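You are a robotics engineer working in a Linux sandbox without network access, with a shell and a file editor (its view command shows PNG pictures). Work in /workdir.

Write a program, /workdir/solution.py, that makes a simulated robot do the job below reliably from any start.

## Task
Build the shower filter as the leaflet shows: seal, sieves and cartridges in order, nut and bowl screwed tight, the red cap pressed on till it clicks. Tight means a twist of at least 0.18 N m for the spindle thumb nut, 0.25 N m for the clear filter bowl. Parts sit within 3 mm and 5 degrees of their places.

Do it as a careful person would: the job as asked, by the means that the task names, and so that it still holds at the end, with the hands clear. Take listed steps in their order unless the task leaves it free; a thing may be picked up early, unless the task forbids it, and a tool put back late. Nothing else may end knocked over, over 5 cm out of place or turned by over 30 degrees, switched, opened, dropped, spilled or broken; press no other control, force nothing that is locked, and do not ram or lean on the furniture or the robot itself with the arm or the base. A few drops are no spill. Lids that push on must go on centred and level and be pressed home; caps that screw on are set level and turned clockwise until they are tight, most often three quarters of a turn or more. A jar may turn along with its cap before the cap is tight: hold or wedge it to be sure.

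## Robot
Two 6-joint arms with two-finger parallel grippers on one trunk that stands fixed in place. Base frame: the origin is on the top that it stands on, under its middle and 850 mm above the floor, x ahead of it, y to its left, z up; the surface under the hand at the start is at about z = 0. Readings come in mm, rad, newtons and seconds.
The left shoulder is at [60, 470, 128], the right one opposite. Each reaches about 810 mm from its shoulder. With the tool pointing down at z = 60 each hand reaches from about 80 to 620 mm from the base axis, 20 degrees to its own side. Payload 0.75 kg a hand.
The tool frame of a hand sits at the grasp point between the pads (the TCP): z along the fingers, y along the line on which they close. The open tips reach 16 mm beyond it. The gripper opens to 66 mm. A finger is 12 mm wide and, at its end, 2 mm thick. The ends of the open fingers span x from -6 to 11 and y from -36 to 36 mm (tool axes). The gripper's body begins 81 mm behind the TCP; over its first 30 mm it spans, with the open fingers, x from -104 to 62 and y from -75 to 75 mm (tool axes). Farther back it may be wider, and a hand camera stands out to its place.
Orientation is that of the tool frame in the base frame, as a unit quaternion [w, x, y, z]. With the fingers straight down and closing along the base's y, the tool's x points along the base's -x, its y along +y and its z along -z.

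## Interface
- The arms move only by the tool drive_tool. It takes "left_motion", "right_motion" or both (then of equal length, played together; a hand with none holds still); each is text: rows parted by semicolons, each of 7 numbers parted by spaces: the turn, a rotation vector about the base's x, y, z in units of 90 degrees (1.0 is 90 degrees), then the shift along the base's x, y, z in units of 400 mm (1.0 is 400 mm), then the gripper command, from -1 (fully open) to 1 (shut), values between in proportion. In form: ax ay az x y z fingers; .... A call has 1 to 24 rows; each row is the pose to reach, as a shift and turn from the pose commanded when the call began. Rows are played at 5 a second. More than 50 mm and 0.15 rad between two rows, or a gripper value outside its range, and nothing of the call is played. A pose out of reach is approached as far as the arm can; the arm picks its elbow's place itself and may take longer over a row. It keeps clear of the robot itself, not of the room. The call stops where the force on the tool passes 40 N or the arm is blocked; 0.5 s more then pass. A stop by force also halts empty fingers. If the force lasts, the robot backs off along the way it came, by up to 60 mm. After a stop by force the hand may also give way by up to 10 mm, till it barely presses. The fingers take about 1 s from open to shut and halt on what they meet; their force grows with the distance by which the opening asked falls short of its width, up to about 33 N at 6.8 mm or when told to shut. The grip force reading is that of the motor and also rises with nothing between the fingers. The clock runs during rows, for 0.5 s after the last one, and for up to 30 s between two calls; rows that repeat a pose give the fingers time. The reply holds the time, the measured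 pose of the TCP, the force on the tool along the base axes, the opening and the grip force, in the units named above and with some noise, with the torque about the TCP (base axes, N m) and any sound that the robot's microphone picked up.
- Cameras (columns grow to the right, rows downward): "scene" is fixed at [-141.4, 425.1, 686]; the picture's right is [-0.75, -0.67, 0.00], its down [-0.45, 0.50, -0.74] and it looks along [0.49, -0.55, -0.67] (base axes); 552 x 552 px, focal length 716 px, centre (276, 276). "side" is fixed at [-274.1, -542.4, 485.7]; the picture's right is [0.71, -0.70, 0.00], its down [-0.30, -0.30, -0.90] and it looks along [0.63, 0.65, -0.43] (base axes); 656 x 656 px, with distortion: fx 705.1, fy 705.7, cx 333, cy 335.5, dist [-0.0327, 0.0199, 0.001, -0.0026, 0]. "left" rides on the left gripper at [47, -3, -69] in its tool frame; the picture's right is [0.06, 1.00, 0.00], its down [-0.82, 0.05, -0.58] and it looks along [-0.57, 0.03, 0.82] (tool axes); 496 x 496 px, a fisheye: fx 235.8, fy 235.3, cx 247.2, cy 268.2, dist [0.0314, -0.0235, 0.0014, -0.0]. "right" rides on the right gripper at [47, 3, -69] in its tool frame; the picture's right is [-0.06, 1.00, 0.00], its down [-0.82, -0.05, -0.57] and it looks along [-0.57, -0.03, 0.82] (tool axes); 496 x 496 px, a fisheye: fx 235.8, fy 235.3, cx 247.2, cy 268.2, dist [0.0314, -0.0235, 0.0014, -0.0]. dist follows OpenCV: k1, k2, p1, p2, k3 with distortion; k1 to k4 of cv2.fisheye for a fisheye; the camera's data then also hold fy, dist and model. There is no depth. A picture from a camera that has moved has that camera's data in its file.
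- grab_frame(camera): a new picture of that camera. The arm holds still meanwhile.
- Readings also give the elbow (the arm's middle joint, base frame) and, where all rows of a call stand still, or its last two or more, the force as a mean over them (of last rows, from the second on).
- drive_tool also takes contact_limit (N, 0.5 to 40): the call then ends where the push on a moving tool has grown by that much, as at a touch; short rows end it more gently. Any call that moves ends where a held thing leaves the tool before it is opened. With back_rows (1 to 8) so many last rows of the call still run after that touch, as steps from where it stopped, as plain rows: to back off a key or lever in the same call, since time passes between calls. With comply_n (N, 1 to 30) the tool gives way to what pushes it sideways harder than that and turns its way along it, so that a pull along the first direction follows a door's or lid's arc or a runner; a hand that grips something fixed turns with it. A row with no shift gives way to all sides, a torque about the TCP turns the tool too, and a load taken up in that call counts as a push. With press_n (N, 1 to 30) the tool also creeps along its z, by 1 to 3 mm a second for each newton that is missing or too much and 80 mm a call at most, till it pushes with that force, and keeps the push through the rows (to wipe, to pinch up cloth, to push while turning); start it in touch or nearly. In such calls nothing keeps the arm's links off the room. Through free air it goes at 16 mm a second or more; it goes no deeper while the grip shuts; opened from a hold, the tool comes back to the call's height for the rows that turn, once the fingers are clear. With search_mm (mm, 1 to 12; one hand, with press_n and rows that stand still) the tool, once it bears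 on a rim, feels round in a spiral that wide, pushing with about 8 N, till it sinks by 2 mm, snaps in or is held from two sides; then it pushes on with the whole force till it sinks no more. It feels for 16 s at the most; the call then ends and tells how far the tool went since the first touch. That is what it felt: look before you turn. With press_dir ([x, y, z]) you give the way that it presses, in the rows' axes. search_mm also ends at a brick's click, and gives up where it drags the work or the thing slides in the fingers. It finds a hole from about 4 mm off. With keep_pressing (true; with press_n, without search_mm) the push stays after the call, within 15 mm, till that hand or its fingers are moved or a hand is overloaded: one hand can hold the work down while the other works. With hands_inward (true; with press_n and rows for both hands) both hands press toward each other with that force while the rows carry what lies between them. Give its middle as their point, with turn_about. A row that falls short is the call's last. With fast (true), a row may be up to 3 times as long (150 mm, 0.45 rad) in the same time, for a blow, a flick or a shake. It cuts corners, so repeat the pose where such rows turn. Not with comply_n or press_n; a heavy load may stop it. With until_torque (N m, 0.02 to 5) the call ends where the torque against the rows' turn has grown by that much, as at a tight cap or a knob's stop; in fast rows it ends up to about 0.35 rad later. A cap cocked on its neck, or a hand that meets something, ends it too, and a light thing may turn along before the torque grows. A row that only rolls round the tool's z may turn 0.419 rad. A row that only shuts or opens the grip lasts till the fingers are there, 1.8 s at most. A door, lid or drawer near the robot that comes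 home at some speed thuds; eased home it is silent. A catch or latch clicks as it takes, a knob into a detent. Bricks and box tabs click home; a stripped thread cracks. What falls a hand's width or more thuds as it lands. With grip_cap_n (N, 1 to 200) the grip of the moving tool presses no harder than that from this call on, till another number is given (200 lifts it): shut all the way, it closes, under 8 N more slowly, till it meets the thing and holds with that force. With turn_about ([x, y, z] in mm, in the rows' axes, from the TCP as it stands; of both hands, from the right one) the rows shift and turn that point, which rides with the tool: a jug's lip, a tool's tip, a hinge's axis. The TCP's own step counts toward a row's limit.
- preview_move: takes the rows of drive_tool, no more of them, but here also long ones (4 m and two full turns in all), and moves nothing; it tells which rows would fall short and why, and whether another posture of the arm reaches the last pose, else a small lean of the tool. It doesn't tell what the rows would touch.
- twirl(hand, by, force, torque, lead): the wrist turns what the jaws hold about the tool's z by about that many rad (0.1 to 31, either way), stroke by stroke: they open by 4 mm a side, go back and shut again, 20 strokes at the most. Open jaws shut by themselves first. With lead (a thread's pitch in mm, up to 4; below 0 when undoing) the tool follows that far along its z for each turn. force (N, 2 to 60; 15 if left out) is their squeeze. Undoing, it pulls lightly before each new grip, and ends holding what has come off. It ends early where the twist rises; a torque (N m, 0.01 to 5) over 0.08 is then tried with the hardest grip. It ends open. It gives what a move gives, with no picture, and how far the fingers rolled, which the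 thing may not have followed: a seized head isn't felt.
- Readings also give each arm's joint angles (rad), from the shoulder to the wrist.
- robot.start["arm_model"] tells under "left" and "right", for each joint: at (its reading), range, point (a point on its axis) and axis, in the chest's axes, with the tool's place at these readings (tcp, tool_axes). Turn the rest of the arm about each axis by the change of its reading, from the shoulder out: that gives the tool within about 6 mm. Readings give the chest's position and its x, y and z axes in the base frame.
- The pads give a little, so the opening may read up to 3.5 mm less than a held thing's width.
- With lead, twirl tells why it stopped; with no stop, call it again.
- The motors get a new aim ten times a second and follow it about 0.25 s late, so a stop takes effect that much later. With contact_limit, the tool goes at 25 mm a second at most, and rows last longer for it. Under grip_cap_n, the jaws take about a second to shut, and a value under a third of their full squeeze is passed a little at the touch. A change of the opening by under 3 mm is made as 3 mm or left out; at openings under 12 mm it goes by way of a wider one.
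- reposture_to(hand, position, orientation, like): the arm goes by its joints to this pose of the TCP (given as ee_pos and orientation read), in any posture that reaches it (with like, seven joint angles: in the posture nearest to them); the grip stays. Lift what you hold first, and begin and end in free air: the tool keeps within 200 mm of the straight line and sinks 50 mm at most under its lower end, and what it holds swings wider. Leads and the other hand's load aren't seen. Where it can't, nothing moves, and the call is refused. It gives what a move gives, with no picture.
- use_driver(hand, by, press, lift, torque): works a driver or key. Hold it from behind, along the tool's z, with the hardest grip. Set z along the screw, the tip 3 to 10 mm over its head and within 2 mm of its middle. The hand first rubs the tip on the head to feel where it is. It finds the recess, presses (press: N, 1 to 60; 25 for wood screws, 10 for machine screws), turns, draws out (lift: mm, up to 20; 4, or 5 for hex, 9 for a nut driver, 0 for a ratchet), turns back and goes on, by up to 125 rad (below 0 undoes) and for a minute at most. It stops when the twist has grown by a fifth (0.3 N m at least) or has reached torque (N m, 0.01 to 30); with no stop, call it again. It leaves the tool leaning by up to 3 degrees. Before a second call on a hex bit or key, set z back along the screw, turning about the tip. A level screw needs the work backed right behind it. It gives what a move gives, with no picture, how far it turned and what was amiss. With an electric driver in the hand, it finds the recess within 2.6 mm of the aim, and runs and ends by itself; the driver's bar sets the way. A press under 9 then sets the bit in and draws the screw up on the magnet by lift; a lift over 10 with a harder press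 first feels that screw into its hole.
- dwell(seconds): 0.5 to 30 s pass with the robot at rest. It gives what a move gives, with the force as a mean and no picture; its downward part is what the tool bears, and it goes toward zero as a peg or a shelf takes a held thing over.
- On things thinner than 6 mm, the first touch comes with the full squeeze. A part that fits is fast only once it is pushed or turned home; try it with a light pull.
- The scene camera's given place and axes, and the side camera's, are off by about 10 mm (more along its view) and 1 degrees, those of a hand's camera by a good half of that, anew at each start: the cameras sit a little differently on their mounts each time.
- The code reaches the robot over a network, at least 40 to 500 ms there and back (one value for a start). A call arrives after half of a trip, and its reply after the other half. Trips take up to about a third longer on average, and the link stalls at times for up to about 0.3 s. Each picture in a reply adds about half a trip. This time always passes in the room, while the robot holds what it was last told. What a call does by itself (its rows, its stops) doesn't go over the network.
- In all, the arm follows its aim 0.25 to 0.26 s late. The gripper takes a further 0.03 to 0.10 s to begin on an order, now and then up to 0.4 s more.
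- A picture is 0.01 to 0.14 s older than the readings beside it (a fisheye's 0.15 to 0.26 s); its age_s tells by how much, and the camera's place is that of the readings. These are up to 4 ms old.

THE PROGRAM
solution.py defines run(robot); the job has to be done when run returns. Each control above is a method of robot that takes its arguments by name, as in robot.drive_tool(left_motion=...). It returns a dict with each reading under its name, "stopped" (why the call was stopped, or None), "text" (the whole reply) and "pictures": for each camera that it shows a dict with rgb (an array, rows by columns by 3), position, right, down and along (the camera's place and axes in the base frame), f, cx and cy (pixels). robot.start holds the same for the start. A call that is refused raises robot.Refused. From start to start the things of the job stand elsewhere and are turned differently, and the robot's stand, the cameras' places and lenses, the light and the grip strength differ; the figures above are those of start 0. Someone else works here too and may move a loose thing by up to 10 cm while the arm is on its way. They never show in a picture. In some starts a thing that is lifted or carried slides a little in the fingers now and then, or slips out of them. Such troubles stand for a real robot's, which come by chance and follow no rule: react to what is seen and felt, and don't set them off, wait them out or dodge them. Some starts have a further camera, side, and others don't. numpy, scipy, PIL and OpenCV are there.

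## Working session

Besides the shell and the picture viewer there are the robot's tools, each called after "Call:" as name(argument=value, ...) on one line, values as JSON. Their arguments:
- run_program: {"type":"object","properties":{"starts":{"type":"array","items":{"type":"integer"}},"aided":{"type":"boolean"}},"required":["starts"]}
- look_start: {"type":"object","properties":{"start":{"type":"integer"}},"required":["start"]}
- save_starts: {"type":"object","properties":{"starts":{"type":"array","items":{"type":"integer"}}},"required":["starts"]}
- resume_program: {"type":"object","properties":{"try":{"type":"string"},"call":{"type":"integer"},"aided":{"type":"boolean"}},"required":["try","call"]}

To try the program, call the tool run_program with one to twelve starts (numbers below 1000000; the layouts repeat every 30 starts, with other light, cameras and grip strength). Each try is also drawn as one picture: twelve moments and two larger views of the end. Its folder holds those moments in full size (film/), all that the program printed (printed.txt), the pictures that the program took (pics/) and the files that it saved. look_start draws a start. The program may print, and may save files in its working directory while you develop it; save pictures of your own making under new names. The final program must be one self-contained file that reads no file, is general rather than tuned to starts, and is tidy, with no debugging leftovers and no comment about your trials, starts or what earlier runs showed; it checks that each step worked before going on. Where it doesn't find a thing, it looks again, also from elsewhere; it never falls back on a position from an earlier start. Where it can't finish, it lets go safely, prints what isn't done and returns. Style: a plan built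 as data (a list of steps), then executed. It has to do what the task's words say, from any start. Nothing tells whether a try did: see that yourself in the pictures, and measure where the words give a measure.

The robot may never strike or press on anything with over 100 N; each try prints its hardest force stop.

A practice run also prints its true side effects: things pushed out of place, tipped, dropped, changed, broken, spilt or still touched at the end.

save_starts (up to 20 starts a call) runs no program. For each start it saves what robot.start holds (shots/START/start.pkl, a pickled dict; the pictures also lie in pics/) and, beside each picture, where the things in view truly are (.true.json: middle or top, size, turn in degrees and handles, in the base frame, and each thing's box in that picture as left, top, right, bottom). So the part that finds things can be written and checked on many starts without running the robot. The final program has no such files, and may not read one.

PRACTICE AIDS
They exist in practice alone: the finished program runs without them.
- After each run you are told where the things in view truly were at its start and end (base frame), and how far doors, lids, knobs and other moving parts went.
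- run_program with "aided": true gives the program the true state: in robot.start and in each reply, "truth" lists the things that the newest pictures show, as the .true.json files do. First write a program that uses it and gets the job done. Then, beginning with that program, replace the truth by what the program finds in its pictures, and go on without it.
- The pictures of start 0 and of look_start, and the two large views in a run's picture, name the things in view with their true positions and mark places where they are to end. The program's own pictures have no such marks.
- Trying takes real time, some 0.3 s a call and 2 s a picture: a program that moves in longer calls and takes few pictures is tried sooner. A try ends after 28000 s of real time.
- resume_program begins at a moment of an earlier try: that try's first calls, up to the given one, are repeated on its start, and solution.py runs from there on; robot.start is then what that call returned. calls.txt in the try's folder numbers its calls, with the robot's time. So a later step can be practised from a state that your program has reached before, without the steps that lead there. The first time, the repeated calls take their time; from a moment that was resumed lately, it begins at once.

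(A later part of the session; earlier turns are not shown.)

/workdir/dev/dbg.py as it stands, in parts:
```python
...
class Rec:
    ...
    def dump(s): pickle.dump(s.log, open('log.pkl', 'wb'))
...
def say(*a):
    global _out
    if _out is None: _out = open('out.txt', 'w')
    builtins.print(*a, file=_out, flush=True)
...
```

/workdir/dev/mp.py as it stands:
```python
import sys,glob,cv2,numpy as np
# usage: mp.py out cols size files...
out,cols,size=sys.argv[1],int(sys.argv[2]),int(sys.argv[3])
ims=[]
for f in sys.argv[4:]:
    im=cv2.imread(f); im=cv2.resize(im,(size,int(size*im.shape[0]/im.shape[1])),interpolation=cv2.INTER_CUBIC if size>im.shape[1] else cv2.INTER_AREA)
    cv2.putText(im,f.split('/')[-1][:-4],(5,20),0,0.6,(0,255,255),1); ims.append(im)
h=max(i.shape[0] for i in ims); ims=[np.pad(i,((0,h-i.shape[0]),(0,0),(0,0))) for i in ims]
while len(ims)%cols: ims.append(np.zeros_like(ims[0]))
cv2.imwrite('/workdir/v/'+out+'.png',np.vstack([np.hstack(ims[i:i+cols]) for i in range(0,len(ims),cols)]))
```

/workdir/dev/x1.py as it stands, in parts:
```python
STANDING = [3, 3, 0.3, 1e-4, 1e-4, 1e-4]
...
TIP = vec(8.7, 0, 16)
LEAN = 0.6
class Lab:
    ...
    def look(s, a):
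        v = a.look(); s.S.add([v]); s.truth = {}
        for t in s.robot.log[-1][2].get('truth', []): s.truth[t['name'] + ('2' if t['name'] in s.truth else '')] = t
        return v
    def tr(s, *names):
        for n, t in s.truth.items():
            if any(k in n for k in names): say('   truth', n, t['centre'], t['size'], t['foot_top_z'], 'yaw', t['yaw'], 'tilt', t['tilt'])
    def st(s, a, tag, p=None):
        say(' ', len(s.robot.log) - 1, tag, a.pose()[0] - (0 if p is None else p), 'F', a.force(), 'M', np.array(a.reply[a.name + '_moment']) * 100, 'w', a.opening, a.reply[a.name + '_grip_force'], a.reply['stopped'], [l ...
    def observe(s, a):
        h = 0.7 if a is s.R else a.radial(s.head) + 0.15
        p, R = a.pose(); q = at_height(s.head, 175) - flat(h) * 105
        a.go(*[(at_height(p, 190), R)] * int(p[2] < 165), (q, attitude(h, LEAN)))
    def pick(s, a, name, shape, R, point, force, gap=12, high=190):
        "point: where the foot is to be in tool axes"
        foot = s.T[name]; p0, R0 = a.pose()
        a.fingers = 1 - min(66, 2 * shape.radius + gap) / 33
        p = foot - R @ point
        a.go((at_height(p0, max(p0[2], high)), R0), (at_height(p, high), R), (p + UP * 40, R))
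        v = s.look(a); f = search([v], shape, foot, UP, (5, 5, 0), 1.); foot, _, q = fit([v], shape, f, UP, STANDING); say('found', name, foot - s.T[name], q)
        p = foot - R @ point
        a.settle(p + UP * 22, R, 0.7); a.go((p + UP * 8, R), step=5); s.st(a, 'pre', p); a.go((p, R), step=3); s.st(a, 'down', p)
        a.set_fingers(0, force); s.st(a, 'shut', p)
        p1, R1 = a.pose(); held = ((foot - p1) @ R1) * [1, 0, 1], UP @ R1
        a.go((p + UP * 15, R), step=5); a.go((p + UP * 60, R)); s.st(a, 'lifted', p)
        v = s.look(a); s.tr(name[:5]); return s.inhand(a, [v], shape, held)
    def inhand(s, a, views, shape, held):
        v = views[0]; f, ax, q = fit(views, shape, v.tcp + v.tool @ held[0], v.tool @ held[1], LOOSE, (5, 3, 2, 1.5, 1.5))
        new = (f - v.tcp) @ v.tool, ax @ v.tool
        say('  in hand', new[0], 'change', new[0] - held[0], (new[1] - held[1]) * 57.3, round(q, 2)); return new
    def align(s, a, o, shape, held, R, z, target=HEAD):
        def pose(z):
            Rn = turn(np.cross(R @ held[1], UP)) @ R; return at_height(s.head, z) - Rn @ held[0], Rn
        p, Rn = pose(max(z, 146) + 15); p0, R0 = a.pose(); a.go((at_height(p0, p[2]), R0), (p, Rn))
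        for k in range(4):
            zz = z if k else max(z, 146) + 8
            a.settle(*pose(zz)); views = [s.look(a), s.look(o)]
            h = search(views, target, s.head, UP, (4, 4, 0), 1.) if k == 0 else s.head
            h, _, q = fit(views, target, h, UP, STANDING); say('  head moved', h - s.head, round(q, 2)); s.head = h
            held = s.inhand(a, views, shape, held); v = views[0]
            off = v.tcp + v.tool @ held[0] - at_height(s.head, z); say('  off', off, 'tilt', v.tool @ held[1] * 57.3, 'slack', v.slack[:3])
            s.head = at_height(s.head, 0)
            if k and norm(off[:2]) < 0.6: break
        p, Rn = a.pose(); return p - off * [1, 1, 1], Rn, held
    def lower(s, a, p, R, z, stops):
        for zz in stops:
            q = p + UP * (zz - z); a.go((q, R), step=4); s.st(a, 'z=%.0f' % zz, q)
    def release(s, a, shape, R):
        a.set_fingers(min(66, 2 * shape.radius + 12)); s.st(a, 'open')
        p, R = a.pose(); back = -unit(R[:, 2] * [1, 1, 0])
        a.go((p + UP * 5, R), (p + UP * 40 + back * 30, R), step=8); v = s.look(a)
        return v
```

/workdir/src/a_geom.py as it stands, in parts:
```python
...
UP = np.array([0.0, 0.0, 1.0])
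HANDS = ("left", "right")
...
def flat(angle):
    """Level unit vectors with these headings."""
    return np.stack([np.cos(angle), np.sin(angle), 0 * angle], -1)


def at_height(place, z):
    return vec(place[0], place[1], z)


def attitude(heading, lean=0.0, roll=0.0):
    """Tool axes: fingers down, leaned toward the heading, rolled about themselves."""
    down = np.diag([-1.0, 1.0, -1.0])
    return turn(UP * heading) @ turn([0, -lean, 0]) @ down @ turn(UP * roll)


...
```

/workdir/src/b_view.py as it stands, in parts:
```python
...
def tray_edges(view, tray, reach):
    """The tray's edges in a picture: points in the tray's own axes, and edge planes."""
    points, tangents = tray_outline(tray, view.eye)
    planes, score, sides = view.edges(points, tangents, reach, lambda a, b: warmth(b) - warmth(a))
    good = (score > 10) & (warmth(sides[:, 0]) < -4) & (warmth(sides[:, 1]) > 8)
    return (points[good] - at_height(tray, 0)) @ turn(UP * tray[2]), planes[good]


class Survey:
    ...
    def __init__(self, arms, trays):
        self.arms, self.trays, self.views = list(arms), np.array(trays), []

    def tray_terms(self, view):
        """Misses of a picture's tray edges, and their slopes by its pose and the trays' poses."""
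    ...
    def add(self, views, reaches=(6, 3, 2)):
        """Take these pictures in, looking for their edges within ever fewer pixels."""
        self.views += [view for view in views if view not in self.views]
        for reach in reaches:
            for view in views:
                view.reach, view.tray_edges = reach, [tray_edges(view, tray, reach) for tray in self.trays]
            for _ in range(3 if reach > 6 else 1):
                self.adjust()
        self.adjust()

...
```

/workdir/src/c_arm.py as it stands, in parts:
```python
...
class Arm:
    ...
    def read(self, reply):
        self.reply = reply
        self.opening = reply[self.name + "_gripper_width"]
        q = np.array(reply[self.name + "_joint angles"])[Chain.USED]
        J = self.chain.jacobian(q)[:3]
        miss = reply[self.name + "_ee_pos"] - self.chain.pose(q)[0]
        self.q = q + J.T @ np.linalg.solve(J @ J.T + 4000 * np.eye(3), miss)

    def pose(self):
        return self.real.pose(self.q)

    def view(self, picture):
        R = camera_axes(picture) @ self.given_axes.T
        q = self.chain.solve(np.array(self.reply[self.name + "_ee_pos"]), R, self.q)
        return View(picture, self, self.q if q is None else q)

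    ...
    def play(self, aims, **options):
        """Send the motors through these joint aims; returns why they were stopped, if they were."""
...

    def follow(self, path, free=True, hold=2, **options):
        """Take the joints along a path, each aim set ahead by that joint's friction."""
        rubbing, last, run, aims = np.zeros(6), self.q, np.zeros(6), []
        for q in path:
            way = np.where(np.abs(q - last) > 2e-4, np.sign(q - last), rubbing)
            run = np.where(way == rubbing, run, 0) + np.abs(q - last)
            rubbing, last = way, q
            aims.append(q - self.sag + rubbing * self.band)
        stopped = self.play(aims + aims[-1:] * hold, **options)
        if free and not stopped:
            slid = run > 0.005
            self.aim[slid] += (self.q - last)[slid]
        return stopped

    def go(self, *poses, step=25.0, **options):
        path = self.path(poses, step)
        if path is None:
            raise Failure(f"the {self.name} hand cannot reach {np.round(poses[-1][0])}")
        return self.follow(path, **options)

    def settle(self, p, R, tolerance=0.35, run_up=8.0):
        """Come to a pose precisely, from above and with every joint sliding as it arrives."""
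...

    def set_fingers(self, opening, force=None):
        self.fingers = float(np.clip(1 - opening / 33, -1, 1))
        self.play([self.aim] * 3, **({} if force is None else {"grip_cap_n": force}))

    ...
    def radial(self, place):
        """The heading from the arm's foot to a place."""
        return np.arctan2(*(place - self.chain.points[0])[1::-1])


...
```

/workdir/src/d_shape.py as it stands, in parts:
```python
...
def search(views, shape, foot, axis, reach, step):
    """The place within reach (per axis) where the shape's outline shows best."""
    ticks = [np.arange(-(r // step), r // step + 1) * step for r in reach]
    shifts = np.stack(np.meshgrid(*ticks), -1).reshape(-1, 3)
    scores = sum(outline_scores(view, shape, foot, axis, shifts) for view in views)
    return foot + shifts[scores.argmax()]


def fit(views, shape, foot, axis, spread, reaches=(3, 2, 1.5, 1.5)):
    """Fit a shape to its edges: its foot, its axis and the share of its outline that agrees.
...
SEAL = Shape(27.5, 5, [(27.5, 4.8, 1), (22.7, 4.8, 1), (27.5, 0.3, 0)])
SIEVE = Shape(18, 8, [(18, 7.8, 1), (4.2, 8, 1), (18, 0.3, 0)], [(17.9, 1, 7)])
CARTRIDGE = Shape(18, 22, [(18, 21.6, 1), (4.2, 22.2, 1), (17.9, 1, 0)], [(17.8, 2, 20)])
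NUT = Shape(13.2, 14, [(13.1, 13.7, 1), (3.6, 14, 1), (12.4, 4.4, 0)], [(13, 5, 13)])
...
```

```bash
cd /workdir && cat > dev/e9.py <<'E'
def run(robot):
    robot = Rec(robot)
    try:
        s = Lab(robot); L, a = s.L, s.R
        s.observe(L)
        R = attitude(0.0, LEAN); point = TIP + (UP * 1.5 + flat(0.0)) @ R
        foot = s.T['seal ring']; p = foot - R @ point
        a.go((at_height(p, 190), R), (p + UP * 40, R))
        v = s.look(a); foot, _, q = fit([v], SEAL, search([v], SEAL, foot, UP, (5, 5, 0), 1.), UP, STANDING)
        p = foot - R @ point
        a.settle(p + UP * 22, R, 0.7); a.go((p + UP * 8, R), step=5); a.go((p, R), step=3); s.st(a, 'down', p); s.look(a)
        for w in (57, 53.5, 50):
            a.set_fingers(w); s.st(a, 'w', p); s.look(a); s.tr('seal')
        a.go((p + UP * 15, R), step=4); s.st(a, 'up', p); s.look(a); s.tr('seal')
        a.go((p + UP * 60, R)); s.st(a, 'up', p); s.look(a); s.tr('seal')
        a.go((p + UP * 160, R)); s.st(a, 'up', p); s.look(a); s.tr('seal')
        a.set_fingers(46); s.st(a, 'w', p); s.look(a); s.tr('seal')
    finally:
        robot.dump()
E
./mk dev/x0.py dev/x1.py dev/e9.py
```

```text
(no output)
```

Call:
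run_program(starts=[3], aided=true)

```text
start 3: the program ran to its end; ended at 122 s after 66 calls; force stops 0; side effects: none; picture: runs/012_start3/film.png
truly, at the start (base frame, mm): filter head middle [279.0, -63.0, 71.0], turned -94.0 degrees; seal ring middle [266.0, -301.0, 14.0], turned -90.0 degrees; sieve disc middle [337.0, 190.0, 8.0], turned -90.0 degrees; sieve disc middle [337.0, 130.0, 8.0], turned -90.0 degrees; white floss cartridge middle [265.0, 99.0, 15.0], turned -90.0 degrees; black carbon cartridge middle [265.0, 221.0, 15.0], turned -90.0 degrees; orange bead cartridge middle [265.0, 160.0, 15.0], turned -90.0 degrees; spindle thumb nut middle [261.0, -211.0, 11.0], turned -90.0 degrees; clear filter bowl middle [333.0, -216.0, 69.0], turned -90.0 degrees; red vent cap middle [341.0, -301.0, 12.0], turned -90.0 degrees; cartridge tray middle [300.0, 160.0, 6.0], turned -90.0 degrees; shower filter leaflet middle [550.0, -50.0, 133.0], turned -90.0 degrees; filter parts tray middle [301.0, -256.0, 6.0], turned -90.0 degrees
truly, at the end (base frame, mm): filter head middle [279.0, -63.0, 71.0], turned -94.0 degrees; seal ring middle [267.0, -301.0, 14.0], turned -90.0 degrees; sieve disc middle [337.0, 190.0, 8.0], turned -90.0 degrees; sieve disc middle [337.0, 130.0, 8.0], turned -90.0 degrees; white floss cartridge middle [265.0, 99.0, 15.0], turned -90.0 degrees; black carbon cartridge middle [265.0, 221.0, 15.0], turned -90.0 degrees; orange bead cartridge middle [265.0, 160.0, 15.0], turned -90.0 degrees; spindle thumb nut middle [261.0, -211.0, 11.0], turned -90.0 degrees; clear filter bowl middle [333.0, -216.0, 69.0], turned -90.0 degrees; red vent cap middle [341.0, -301.0, 12.0], turned -90.0 degrees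; filter parts tray middle [301.0, -256.0, 6.0], turned -90.0 degrees; cartridge tray middle [300.0, 160.0, 6.0], turned -90.0 degrees; shower filter leaflet middle [550.0, -50.0, 133.0], turned -90.0 degrees
```

```bash
cd /workdir && d=$(ls -d runs/*/ | tail -1); cut -c1-170 $d/out.txt | tail -n +4;  python3 dev/mp.py m 4 496 $(ls $d/pics/*.png | tail -8)
```

```text
 [ 305.2 -256.4    1.6]] [175, 162, 189, 130, 226, 124, 165, 201, 139, 222, 159, 121]
  43 down [-0.3  0.8  0.1] F [-0.8  0.6  3.1] M [ -9.   1. -12.] w 65.9 0.1 None []
  46 w [ 0.1  0.  -0.4] F [1.3 0.5 1.7] M [-4.  3. -3.] w 56.9 0.0 None []
   truth seal ring [266.0, -301.0, 14.0] [55.0, 55.0, 5.0] [11.0, 16.0] yaw -90.0 tilt 0
  49 w [-0.7 -1.2 -2.2] F [-0.8  0.7  0.4] M [-4. -6.  0.] w 54.7 0.0 None []
   truth seal ring [265.0, -301.0, 14.0] [55.0, 55.0, 5.0] [11.0, 16.0] yaw -90.0 tilt 0
  52 w [-1.6 -1.  -3.1] F [ 0.  -0.5 -0.6] M [5. 1. 6.] w 50.0 0.7 None []
   truth seal ring [265.0, -301.0, 14.0] [55.0, 55.0, 5.0] [11.0, 16.0] yaw -90.0 tilt 0
  55 up [ 1.5 -0.6 15.5] F [ 0.9 -1.2 -3.1] M [6. 1. 9.] w 49.7 0.1 None []
   truth seal ring [267.0, -301.0, 14.0] [55.0, 55.0, 5.0] [11.0, 16.0] yaw -90.0 tilt 0
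  58 up [-1.   0.1 59.2] F [-0.8  0.  -4. ] M [10. -1. 10.] w 49.7 0.0 None []
   truth seal ring [267.0, -301.0, 14.0] [55.0, 55.0, 5.0] [11.0, 16.0] yaw -90.0 tilt 0
  61 up [  2.3   0.6 162.5] F [ 0.6  0.4 -4.4] M [ 7. -8.  9.] w 49.7 0.0 None []
   truth seal ring [267.0, -301.0, 14.0] [55.0, 55.0, 5.0] [11.0, 16.0] yaw -90.0 tilt 0
  64 w [  2.2   1.4 163.9] F [ 0.9  1.6 -1.1] M [-9.  3. -9.] w 45.7 0.1 None []
   truth seal ring [267.0, -301.0, 14.0] [55.0, 55.0, 5.0] [11.0, 16.0] yaw -90.0 tilt 0
```

View /workdir/v/m.png

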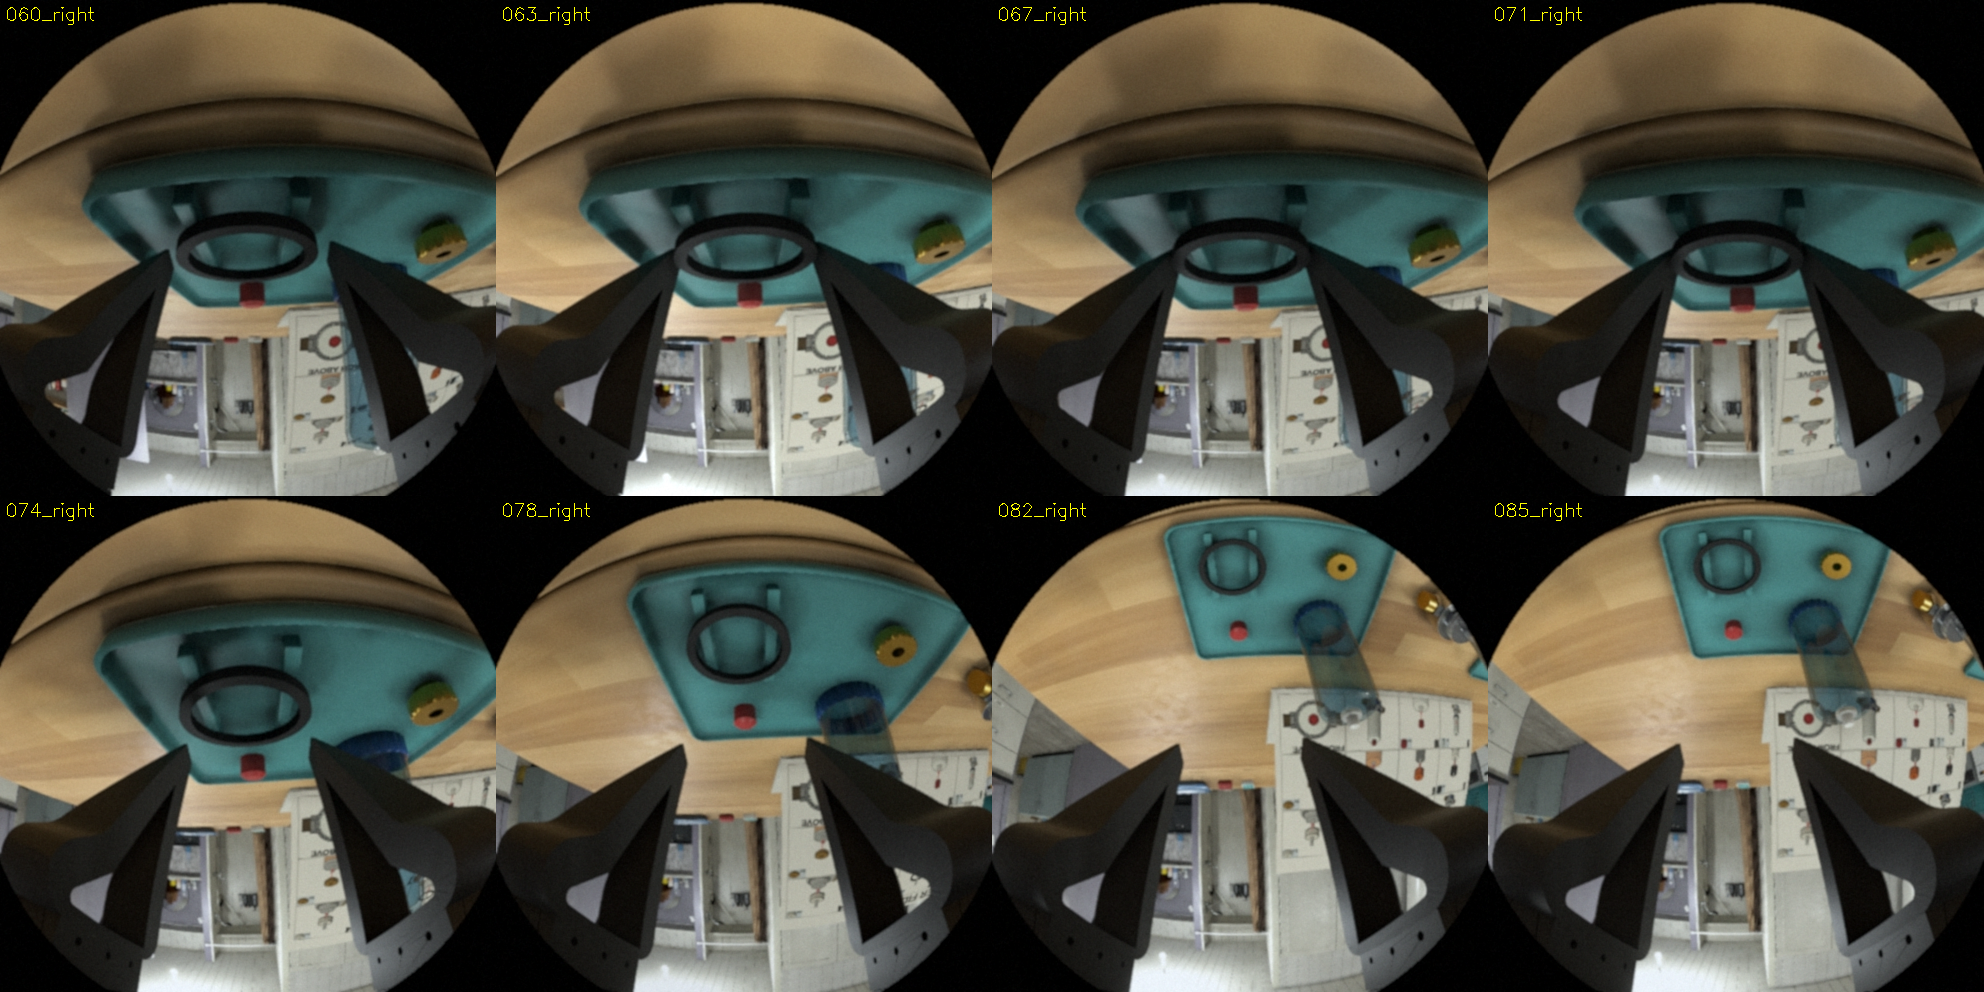

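```bash
cd /workdir && python3 - <<'E'
c=open('src/c_arm.py').read()
c=c.replace('''        self.fingers = float(np.clip(1 - opening / 33, -1, 1))
        self.play([self.aim] * 3,''','''        self.relax()
        self.fingers = float(np.clip(1 - opening / 33, -1, 1))
        self.play([self.aim] * 3,''')
c=c.replace('''    def set_fingers(''','''    def relax(self):
        """Aim the motors at where the joints are, so that they do not creep on."""
        self.play([self.q - self.sag])

    def set_fingers(''')
open('src/c_arm.py','w').write(c)
E
cat > dev/e9.py <<'E'
def run(robot):
    robot = Rec(robot)
    try:
        s = Lab(robot); L, a = s.L, s.R
        foot = s.T['seal ring']
        for h, lean, deep, side, w0, w, force in ((0, LEAN, 4, 0, 66, 44, None), (0, 0.8, 0.5, -25, 20, 0, 8)):
            R = attitude(h, lean); point = TIP + (UP * deep + flat(h) + flat(h + np.pi / 2) * side) @ R
            p = foot - R @ point; a.fingers = 1 - w0 / 33
            a.go((at_height(p, 150), R), (p + UP * 40, R))
            v = s.look(a); foot, _, q = fit([v], SEAL, search([v], SEAL, foot, UP, (5, 5, 0), 1.), UP, STANDING)
            p = foot - R @ point
            a.settle(p + UP * 22, R, 0.7); a.go((p + UP * 8, R), step=5); a.go((p, R), step=3); s.st(a, 'down', p)
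            a.set_fingers(w, force); s.st(a, 'w', p); s.look(a); s.tr('seal')
            a.go((p + UP * 15, R), step=3); s.st(a, 'up', p); s.look(a); s.tr('seal')
            a.go((p + UP * 40, R)); s.st(a, 'up', p); s.look(a); s.tr('seal')
            a.read(robot.dwell(seconds=15)); s.look(a); s.tr('seal')
            a.go((p + UP * 8, R), step=5); a.go((p + UP, R), step=3); a.set_fingers(w0); a.go((p + UP * 40, R))
    finally:
        robot.dump()
E
./mk dev/x0.py dev/x1.py dev/e9.py
```

```text
(no output)
```

Call:
run_program(starts=[5], aided=true)

```text
start 5: the program ran to its end; ended at 157 s after 86 calls; force stops 0; side effects: none; picture: runs/013_start5/film.png
truly, at the start (base frame, mm): filter head middle [230.0, -46.0, 71.0], turned -74.0 degrees; seal ring middle [209.0, -288.0, 14.0], turned -92.0 degrees; sieve disc middle [287.0, 190.0, 8.0], turned -90.0 degrees; sieve disc middle [287.0, 130.0, 8.0], turned -90.0 degrees; white floss cartridge middle [215.0, 99.0, 15.0], turned -90.0 degrees; black carbon cartridge middle [215.0, 221.0, 15.0], turned -90.0 degrees; orange bead cartridge middle [215.0, 160.0, 15.0], turned -90.0 degrees; spindle thumb nut middle [207.0, -198.0, 11.0], turned -92.0 degrees; clear filter bowl middle [279.0, -205.0, 69.0], turned -92.0 degrees; red vent cap middle [284.0, -291.0, 12.0], turned -92.0 degrees; shower filter leaflet middle [500.0, -50.0, 133.0], turned -90.0 degrees; cartridge tray middle [250.0, 160.0, 6.0], turned -90.0 degrees; filter parts tray middle [246.0, -244.0, 6.0], turned -92.0 degrees
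truly, at the end (base frame, mm): filter head middle [230.0, -46.0, 71.0], turned -74.0 degrees; seal ring middle [213.0, -288.0, 14.0], turned -106.0 degrees; sieve disc middle [287.0, 190.0, 8.0], turned -90.0 degrees; sieve disc middle [287.0, 130.0, 8.0], turned -90.0 degrees; white floss cartridge middle [215.0, 99.0, 15.0], turned -90.0 degrees; black carbon cartridge middle [215.0, 221.0, 15.0], turned -90.0 degrees; orange bead cartridge middle [215.0, 160.0, 15.0], turned -90.0 degrees; spindle thumb nut middle [210.0, -196.0, 11.0], turned -91.0 degrees; clear filter bowl middle [282.0, -203.0, 69.0], turned -91.0 degrees; red vent cap middle [288.0, -288.0, 12.0], turned -91.0 degrees; filter parts tray middle [249.0, -242.0, 6.0], turned -91.0 degrees; cartridge tray middle [250.0, 160.0, 6.0], turned -90.0 degrees; shower filter leaflet middle [500.0, -50.0, 133.0], turned -90.0 degrees
```

```bash
cd /workdir && d=$(ls -d runs/*/ | tail -1); cut -c1-170 $d/out.txt | tail -n +5;  python3 dev/mp.py m 5 400 $(ls $d/pics/*.png | tail -10)
```

```text
  42 down [ 0.2 -0.9 -0.5] F [-0.4  2.1  2.9] M [ -8.  -5. -11.] w 66.0 0.0 None []
  44 w [ 1.  -0.8 -0.1] F [ 1.4  0.7 -0.6] M [8. 5. 2.] w 44.2 1.3 None []
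   truth seal ring [209.0, -289.0, 14.0] [55.0, 55.0, 5.0] [11.0, 16.0] yaw -92.0 tilt 0
  47 up [ 0.2  0.  15.5] F [ 1.   0.7 -4.1] M [14.  5.  7.] w 43.9 0.0 None []
   truth seal ring [212.0, -287.0, 14.0] [55.0, 55.0, 5.0] [11.0, 16.0] yaw -101.0 tilt 0
  50 up [-0.3  1.  40.2] F [-0.5  0.  -3.6] M [16.  5.  7.] w 43.9 0.1 None []
   truth seal ring [212.0, -287.0, 14.0] [55.0, 55.0, 5.0] [11.0, 16.0] yaw -101.0 tilt 0
   truth seal ring [212.0, -287.0, 14.0] [55.0, 55.0, 5.0] [11.0, 16.0] yaw -101.0 tilt 0
  68 down [0.8 0.  0.9] F [0.  1.1 5.5] M [-13. -10.  -6.] w 19.5 0.1 None []
  70 w [1.  0.2 0.9] F [-0.2  1.4  1. ] M [-1.  7. -1.] w 3.6 10.5 None []
   truth seal ring [215.0, -286.0, 14.0] [55.0, 55.0, 5.0] [11.0, 16.0] yaw -103.0 tilt 0
  73 up [-0.4 -1.1 14.2] F [ 0.  -0.3 -3.3] M [ 8.  7. 11.] w 4.0 10.5 None []
   truth seal ring [214.0, -287.0, 27.0] [55.0, 55.0, 5.0] [24.0, 30.0] yaw -103.0 tilt 0
  76 up [-0.4  1.1 39.8] F [-0.3  0.  -3.9] M [ 6. 10. 11.] w 4.0 9.8 None []
   truth seal ring [215.0, -285.0, 53.0] [55.0, 55.0, 5.0] [50.0, 56.0] yaw -103.0 tilt 0
   truth seal ring [215.0, -283.0, 55.0] [55.0, 55.0, 5.0] [52.0, 58.0] yaw -103.0 tilt 0
```

View /workdir/v/m.png

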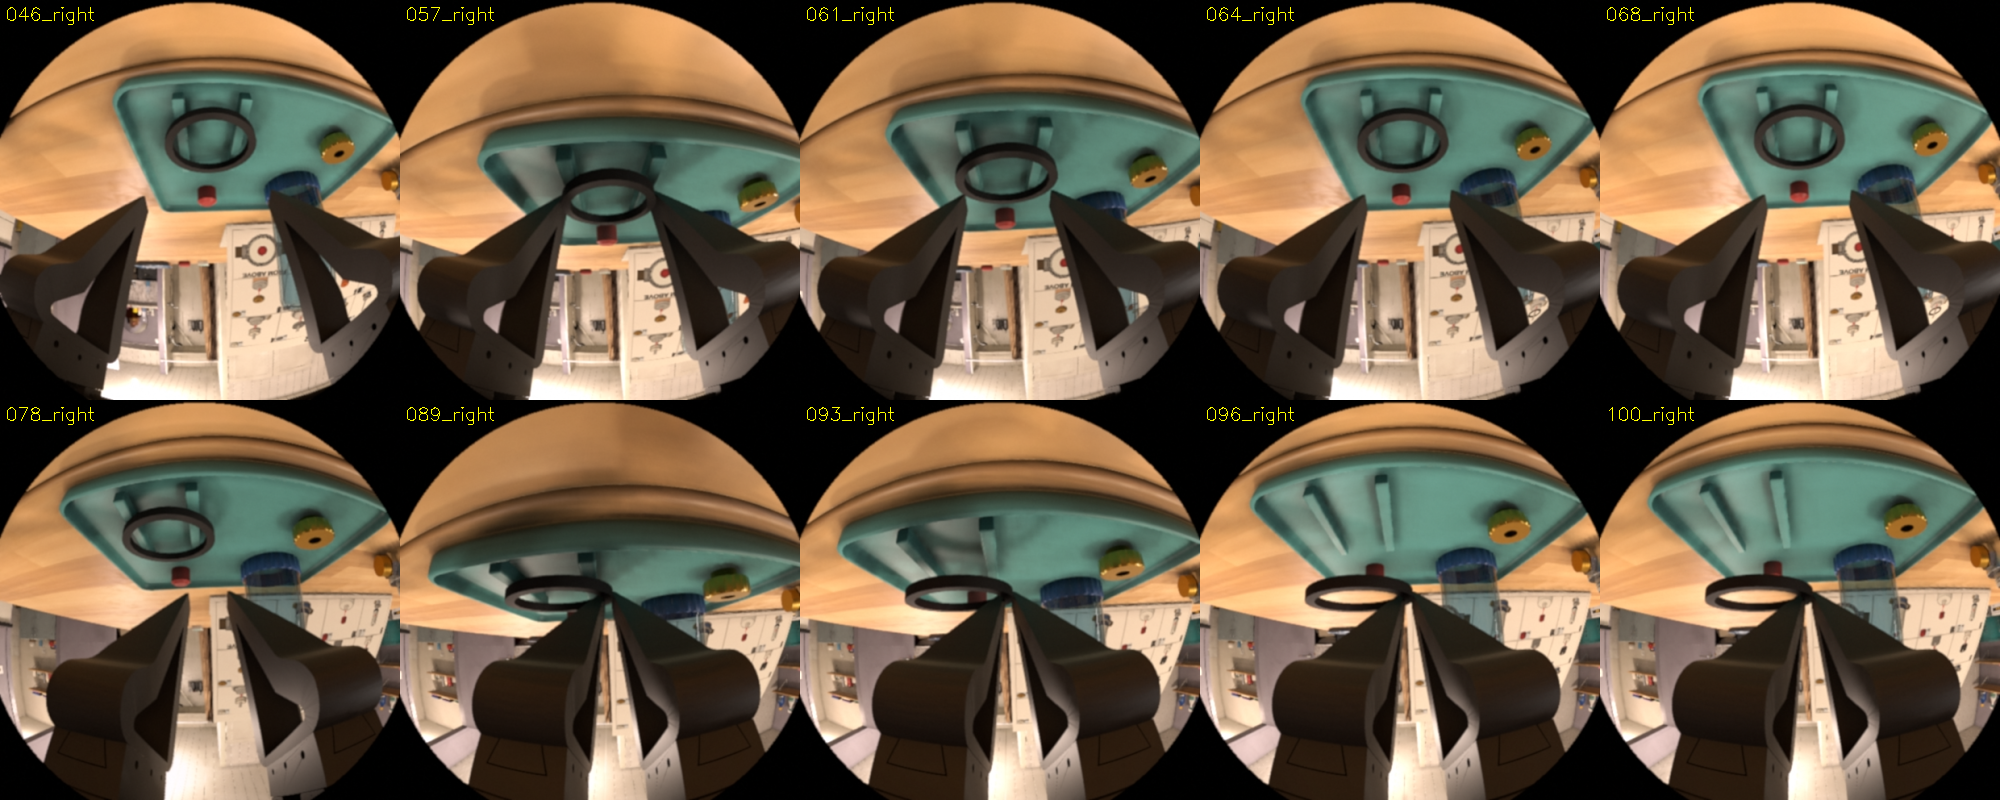

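```bash
cd /workdir && python3 - <<'E'
c=open('src/c_arm.py').read()
old=c[c.index('    def follow('):c.index('    def go(')]
new='''    def follow(self, path, **options):
        """Take the joints along a path, each aim set ahead by that joint's friction."""
        rubbing, last, run, aims = np.zeros(6), self.q, np.zeros(6), []
        for q in path:
            way = np.where(np.abs(q - last) > 2e-4, np.sign(q - last), rubbing)
            run = np.where(way == rubbing, run, 0) + np.abs(q - last)
            rubbing, last = way, q
            aims.append(q - self.sag + rubbing * self.band)
        stopped = self.play(aims + aims[-1:] * 2 + [last - self.sag], **options)
        if not stopped and learn:
            slid = run > 0.005
            self.aim[slid] += (self.q - last)[slid]
        return stopped

'''.replace("path, **options):","path, learn=True, **options):")
c=c.replace(old,new)
open('src/c_arm.py','w').write(c)
b=open('src/b_view.py').read()
b=b.replace("        self.arms, self.trays, self.views = list(arms), np.array(trays), []\n","        self.arms, self.trays, self.views = list(arms), np.array(trays), []\n        self.untouched = [True, True]\n")
b=b.replace('''                view.reach, view.tray_edges = reach, [tray_edges(view, tray, reach) for tray in self.trays]
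''','''                view.reach = reach
                view.tray_edges = [tray_edges(view, tray, reach) if untouched else (np.zeros((0, 3)),) * 2
                                   for tray, untouched in zip(self.trays, self.untouched)]
''')
open('src/b_view.py','w').write(b)
x=open('dev/x1.py').read()
x=x.replace("force, gap=12, high=190):","force, w0=None, high=190, mid=0):").replace("a.fingers = 1 - min(66, 2 * shape.radius + gap) / 33","a.fingers = 1 - (w0 or min(66, 2 * shape.radius + 12)) / 33")
x=x.replace("        a.settle(p + UP * 22, R, 0.7);","        s.S.untouched[HANDS.index(a.name)] = False\n        a.settle(p + UP * 22, R, 0.7);")
x=x.replace("held = ((foot - p1) @ R1) * [1, 0, 1], UP @ R1","held = ((foot - p1) @ R1) * [1, 0, 1] + [0, mid, 0], UP @ R1")
x=x.replace("def release(s, a, shape, R):\n        a.set_fingers(min(66, 2 * shape.radius + 12))","def release(s, a, shape, R, w=None):\n        a.set_fingers(w or min(66, 2 * shape.radius + 12))")
x=x.replace("a.settle(*pose(zz)); views","a.settle(*pose(zz), 0.5); views").replace("< 0.6: break","< 0.8: break")
open('dev/x1.py','w').write(x)
E
cat > dev/e8.py <<'E'
def run(robot):
    robot = Rec(robot)
    try:
        s = Lab(robot); L, R = s.L, s.R
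        s.observe(L)
        Rm = attitude(0.2, 0.8); side = flat(0.2 + np.pi / 2) * 25
        held = s.pick(R, 'seal ring', SEAL, Rm, TIP + (-UP * 1.0 + flat(0.2) * 2 + side) @ Rm, 8, w0=16, mid=(side @ Rm)[1])
        Rm = attitude(0.6, 0.8)
        p, Rn, held = s.align(R, L, SEAL, held, Rm, 150)
        s.lower(R, p, Rn, 150, (125, 100, 75, 55, 50)); vs = [s.look(R), s.look(L)]; s.tr('seal', 'head')
        held = s.inhand(R, vs, SEAL, held); off = vs[0].tcp + vs[0].tool @ held[0] - s.head; say('off', off)
        p = R.pose()[0] - off + UP * 52; R.settle(p, Rn, 0.5)
        s.lower(R, p, Rn, 52, (47, 44)); s.look(R); s.look(L); s.tr('seal', 'head')
        R.set_fingers(14); s.look(L); s.tr('seal', 'head')
        s.release(R, SEAL, Rn, 14); s.tr('seal', 'head')
        s.observe(R)
        z = 44.
        for name, shape in (('sieve disc', SIEVE), ('white floss cartridge', CARTRIDGE), ('black carbon cartridge', CARTRIDGE), ('orange bead cartridge', CARTRIDGE), ('sieve disc2', SIEVE)):
            h = L.radial(s.T[name]); Rm = attitude(h, LEAN)
            held = s.pick(L, name, shape, Rm, TIP + (-UP * 1.5 + flat(h)) @ Rm, 12)
            Rm = attitude(L.radial(s.head), LEAN)
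            p, Rn, held = s.align(L, R, shape, held, Rm, 147)
            s.lower(L, p, Rn, 147, (139, 130))
            s.lower(L, p, Rn, 147, list(np.linspace(130, z + 7, int((130 - z) / 25) + 2)[1:]) + [z + 1.5])
            s.release(L, shape, Rn); s.tr(name[:5], 'head'); z += shape.height
        s.observe(L)
        h = 0.2; Rm = attitude(h, LEAN)
        held = s.pick(R, 'spindle thumb nut', NUT, Rm, TIP + (-UP * 3 + flat(h)) @ Rm, 12)
        p, Rn, held = s.align(R, L, NUT, held, attitude(0.6, LEAN), 147)
        for z in (142, 139, 136, 133, 130, 127):
            s.lower(R, p, Rn, 147, (z,)); s.look(L); s.tr('nut', 'head')
            if R.pose()[0][2] - (p[2] + z - 147) > 3: break
        s.release(R, NUT, Rn); s.look(L); s.tr('nut', 'head')
    finally:
        robot.dump()
E
./mk dev/x0.py dev/x1.py dev/e8.py
```

```text
(no output)
```

Call:
run_program(starts=[5], aided=true)

```text
start 5: the program ran to its end; ended at 655 s after 377 calls; force stops 2, the hardest at 45 N; side effects: none; picture: runs/014_start5/film.png
truly, at the start (base frame, mm): filter head middle [230.0, -46.0, 71.0], turned -74.0 degrees; seal ring middle [209.0, -288.0, 14.0], turned -92.0 degrees; sieve disc middle [287.0, 190.0, 8.0], turned -90.0 degrees; sieve disc middle [287.0, 130.0, 8.0], turned -90.0 degrees; white floss cartridge middle [215.0, 99.0, 15.0], turned -90.0 degrees; black carbon cartridge middle [215.0, 221.0, 15.0], turned -90.0 degrees; orange bead cartridge middle [215.0, 160.0, 15.0], turned -90.0 degrees; spindle thumb nut middle [207.0, -198.0, 11.0], turned -92.0 degrees; clear filter bowl middle [279.0, -205.0, 69.0], turned -92.0 degrees; red vent cap middle [284.0, -291.0, 12.0], turned -92.0 degrees; shower filter leaflet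 middle [500.0, -50.0, 133.0], turned -90.0 degrees; cartridge tray middle [250.0, 160.0, 6.0], turned -90.0 degrees; filter parts tray middle [246.0, -244.0, 6.0], turned -92.0 degrees
truly, at the end (base frame, mm):
```

```bash
cd /workdir && d=$(ls -d runs/*/ | tail -1); cut -c1-140 $d/out.txt | tail -n +5 | grep -v 'pre \|lifted\|in hand\| open ' | sed 's/M \[.*\] w/w/; s/ None \[\]//; s/truth//; s/\.0\b//g; s/  */ /g'
```

```text
found seal ring [ 0.7 0.2 -0. ] 0.91875
 43 down [0.3 2.5 3.4] F [0.3 1.2 2.1] w 15.5 0.1
 45 shut [0.1 2.5 3.1] F [ 2.9 -0.2 3.5] w 3.3 9.6
 seal ring [208, -286, 71] [55, 55, 5] [67, 75] yaw -90 tilt 2
 head moved [-0. 0.4 0.3] 0.64
 off [ 0.5 -0.7 8.1] tilt [ 0.2 0.7 57.3] slack [ 0.1 0.4 -0.1]
 head moved [0. 0.1 0.3] 0.6
 off [-0.2 0.7 0.3] tilt [ 0.6 0.2 57.3] slack [ 0.1 0.6 -0. ]
 66 z=125 [-0.4 -0.3 -0.6] F [-0.2 1.3 0.9] w 3.3 10.3
 67 z=100 [-0.7 -0.4 0.3] F [ 0.1 2. -0.1] w 3.3 9.7
 68 z=75 [-2.4 -2.2 -2. ] F [-0.3 -2.8 -1.2] w 3.3 9.9
 69 z=55 [-0.5 1.6 1.5] F [ 1.4 -0.2 -0.5] w 3.3 10
 70 z=50 [-1. -1.5 -1.7] F [ 0.2 -1.2 -0.3] w 3.3 10
 filter head [230, -46, 71] [100, 62, 142] [0, 142] yaw -74 tilt 0
 seal ring [229, -46, 53] [55, 55, 5] [47, 59] yaw -67 tilt 6
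off [-0.8 -0.8 49.9]
 80 z=47 [-0.3 0.5 1.2] F [-0.3 0.4 -0.2] w 3.3 9.6
 81 z=44 [ 0.1 -0.7 -1.3] F [-0.3 -0.2 -1. ] w 3.3 9.9
 filter head [230, -46, 71] [100, 62, 142] [0, 142] yaw -74 tilt 0
 seal ring [230, -45, 46] [55, 55, 5] [40, 52] yaw -67 tilt 5
 filter head [230, -46, 71] [100, 62, 142] [0, 142] yaw -74 tilt 0
 seal ring [230, -45, 33] [55, 55, 5] [30, 35] yaw -67 tilt 0
 filter head [230, -46, 71] [100, 62, 142] [0, 142] yaw -74 tilt 0
 seal ring [230, -45, 33] [55, 55, 5] [30, 35] yaw -67 tilt 0
found sieve disc [ 0.3 -0.6 0.8] 0.8611111111111112
 102 down [ 1.7 -0.8 1.9] F [ 0.7 -1.6 0.7] w 47.9 0.1
 104 shut [2.3 0.4 1.8] F [ 0.5 -0.6 0.3] w 35 9.4
 sieve disc [287, 190, 67] [36, 36, 8] [63, 71] yaw -90 tilt 0
 sieve disc2 [287, 130, 8] [36, 36, 8] [4, 12] yaw -90 tilt 0
 head moved [ 0.2 -0.4 0.5] 0.37
 off [-0.1 0.9 8.2] tilt [ 0.1 0.4 57.3] slack [0. 0. 0.]
 head moved [ 0.1 -0.4 0.5] 0.38
 off [-1.2 -0.8 0.6] tilt [-0.2 0.2 57.3] slack [0. 0. 0.]
 head moved [-0.1 -0.1 0.4] 0.38
 off [ 0.4 -0.2 0.3] tilt [-0. 0. 57.3] slack [0. 0. 0.]
 131 z=139 [-1.6 0.4 -0.7] F [-0.4 1.7 -0.1] w 35 9.3
 132 z=130 [-0.5 0.5 0.9] F [-0.3 2. -1.5] w 35 9.5
 133 z=110 [-0.3 -0.7 -0.6] F [0.1 0.5 0.4] w 35 9.4
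 134 z=90 [-1.1 -0.2 0.6] F [ 1.3 0.4 -0.4] w 35 9.2
 135 z=71 [-1. 0.8 -0.5] F [-1.3 2.1 -2. ] w 35 9.2
 136 z=51 [-0.6 0.6 -0.3] F [-0.3 1.3 -1.6] w 35 9.5
 137 z=46 [-0.3 -0.1 0.7] F [ 0.2 0.9 -1.4] w 35 9.5
 filter head [230, -46, 71] [100, 62, 142] [0, 142] yaw -74 tilt 0
 sieve disc [230, -46, 48] [36, 36, 8] [44, 52] yaw -109 tilt 0
 sieve disc2 [287, 130, 8] [36, 36, 8] [4, 12] yaw -90 tilt 0
found white floss cartridge [-4.3 -3.6 -0. ] 0.1724137931034483
 151 down [ 3.3 -8.1 20.2] F [-2.9 5.5 28.2] w 48.2 1.2
 153 shut [ 0.9 -8.4 16.2] F [-0.7 0.9 4.8] w 19.1 0.8 stopped in row 1 (left hand): the force on the tool passed its 
 white floss cartridge [223, 105, 62] [36, 36, 22] [37, 88] yaw -77 tilt 51
 head moved [-0.1 -0.8 0.5] 0.43
 off [-0.2 0. 9.7] tilt [ 1.1 -0.1 57.3] slack [0. 0. 0.]
 head moved [-0.3 -0. 0.5] 0.42
 off [-0.3 -2.9 -0.9] tilt [ 4.4 5.4 56.9] slack [0. 0. 0.]
 head moved [-0.1 -0.1 0.5] 0.38
 off [-0.6 -1.4 -1.1] tilt [ 3.2 3.4 57.1] slack [0. 0. 0.]
 head moved [0. 0. 0.2] 0.4
 off [ 0.2 -1.8 -1. ] tilt [ 2.5 4.2 57.1] slack [0. 0. 0.]
 187 z=139 [-0.1 0.5 -2.9] F [-0.3 3.1 -1.7] w 0 26
 188 z=130 [ 0. -0.4 1.1] F [-0.4 1. -0.2] w 0 25.5
 189 z=112 [ 2.1 -0. 4.7] F [0.6 0.6 2. ] w 0 26
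 190 z=94 [-1.1 -2.5 9.5] F [ 1.6 -1.9 6.5] w 0 25.8
 191 z=77 [-2.1 -3.1 10.6] F [ 0.9 -5.1 16.2] w 0 26.3
 192 z=59 [ 2.2 -6.4 29.4] F [-0.1 -1.2 31.5] w 0 26.5
 193 z=54 [ 0.1 -9.1 35.1] F [-0.4 -1.9 0.8] w 0 25.9 stopped in row 6 (left hand): the force on the tool passed its lim
 filter head [230, -39, 71] [100, 62, 142] [0, 142] yaw -73 tilt 0
 white floss cartridge [363, 81, 17] [36, 36, 22] [-7, 40] yaw 121 tilt 90
found black carbon cartridge [ 4.6 1. -0.3] 0.8706896551724138
 206 down [ 1. 1.4 -0.4] F [-0.6 0.1 -2.3] w 47.9 0.1
 208 shut [ 1. 1.3 -0.2] F [-0.8 -0.8 -0.2] w 34.3 9.7
 black carbon cartridge [220, 224, 73] [36, 36, 22] [62, 84] yaw -88 tilt 1
 head moved [-4.1 4.3 -0.1] 0.38
 off [ 4.2 -4.3 9.3] tilt [ 0.2 -0.2 57.3] slack [0. 0. 0.]
 head moved [0.1 0.1 0.1] 0.35
 off [ 0.4 -0.6 1.7] tilt [-0.1 -0.3 57.3] slack [0. 0. 0.]
 229 z=139 [ 0.3 -1.1 2.6] F [ 1.3 -1.4 2.3] w 32.7 9.3
 230 z=130 [ 0. -1.1 9.1] F [ 0.3 -0.9 4.8] w 32.7 9.7
 231 z=114 [ -1.1 2.7 -10. ] F [ 0.2 0.3 -0.5] w 32.7 9.9
 232 z=97 [-1.3 -0. -1.3] F [-0.6 0.7 -0.5] w 32.7 9.7
 233 z=81 [-1.6 0.2 1.3] F [-0.7 0.4 -0.1] w 32.7 10.1
 234 z=76 [-1.5 -0.1 -0.5] F [-0.7 1.8 0.1] w 32.7 9.5
 filter head [230, -38, 71] [100, 62, 142] [0, 142] yaw -73 tilt 0
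 black carbon cartridge [242, -139, 18] [36, 36, 22] [-4, 41] yaw -55 tilt 149
found orange bead cartridge [5.6 1.5 0.1] 0.9396551724137931
 247 down [ 0.6 1.2 -0.2] F [ 0.3 -0.1 -1.1] w 47.9 0.1
 249 shut [0.2 0.9 0.1] F [0.6 0.8 0. ] w 33.3 9.4
 orange bead cartridge [221, 162, 74] [36, 36, 22] [63, 85] yaw -88 tilt 0
 head moved [ 0.8 1.1 -0.2] 0.4
 off [-2.5 -0.5 7.2] tilt [-0.2 -0.2 57.3] slack [0. 0. 0.]
 head moved [ 0.1 0.2 -0.3] 0.34
 off [-0.7 -0.5 -0.7] tilt [ 0.1 -0.2 57.3] slack [0. 0. 0.]
 head moved [ 0. -0. -0.3] 0.36
 off [ 0.1 0.7 -0.1] tilt [-0.4 0.1 57.3] slack [0. 0. 0.]
 278 z=139 [ 0.5 -1. 4. ] F [ 1.6 -0.8 3.3] w 33 9.2
 279 z=130 [ 0.6 -1.8 8.3] F [ 0.9 -3.1 6.4] w 33 9.8
 280 z=116 [ -1.6 3.8 -12.3] F [0.6 1.1 1.8] w 15.8 0.4 stopped in row 7 (left hand): the held thing left the tool; the c
 281 z=103 [2.1 0. 1. ] F [0.1 2.1 1.2] w 7.6 24.5
 282 z=98 [2.2 0.1 5.5] F [1.1 4.4 7.4] w 7.6 24.3
found sieve disc2 [5.9 3. 0.7] 0.7685185185185185
 297 down [ 0.8 -0.5 0.4] F [-0.4 -0.7 -1.4] w 47.5 0.1
 299 shut [ 0.9 -0.8 0.8] F [ 1. -1.2 0.1] w 32.7 9.8
 head moved [2.7 1.4 0.7] 0.37
 off [-2.3 -1.3 8.2] tilt [ 0.3 0.9 57.3] slack [0. 0. 0.]
 head moved [-0.3 -0.2 0.2] 0.34
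 off [-0.7 -0.3 0.2] tilt [ 0. 0.4 57.3] slack [0. 0. 0.]
 318 z=139 [-0.1 0.1 3.2] F [ 0. 2.3 -0.2] w 32.7 9.1
 319 z=130 [-0.7 0.4 -2.6] F [ 0.7 -1.2 1.7] w 32.7 9.4
 320 z=125 [-0.8 0.9 -1.1] F [ 0.5 0.9 -2.2] w 32.7 9.2
 321 z=120 [-0.4 -0.1 -0. ] F [ 0.6 -1.2 0.5] w 32.7 9.9
found spindle thumb nut [2.1 0.2 0.1] 0.825
 333 down [-0.6 -1.9 -1.2] F [-0.2 0.2 -1.1] w 38.3 0.1
 335 shut [-0.6 -1.5 -0.8] F [-0.2 0.7 0.4] w 24.8 9.9
 head moved [0.6 0.5 0.5] 0.44
 off [-2.4 -1.1 8.5] tilt [ 0.6 0.5 57.3] slack [0. 0. 0.]
 head moved [ 0. -0.1 0.1] 0.46
 off [ 0.7 -0.3 0.5] tilt [-0.3 0.2 57.3] slack [0. 0. 0.]
 356 z=142 [-0.2 -0.1 0. ] F [0.6 1.2 0.9] w 24.4 9.7
 359 z=139 [-1. 0.3 -0. ] F [ 1.2 0.2 -1.2] w 24.4 10.1
 362 z=136 [-0.5 0.5 1.6] F [ 1.1 -0.5 -1. ] w 24.4 9.1
 365 z=133 [-0.5 0.9 2.3] F [-0.6 -0.4 4.5] w 24.4 9.5
 368 z=130 [-0.2 0.8 3.7] F [1.7 1.1 1.9] w 24.4 9.7
```

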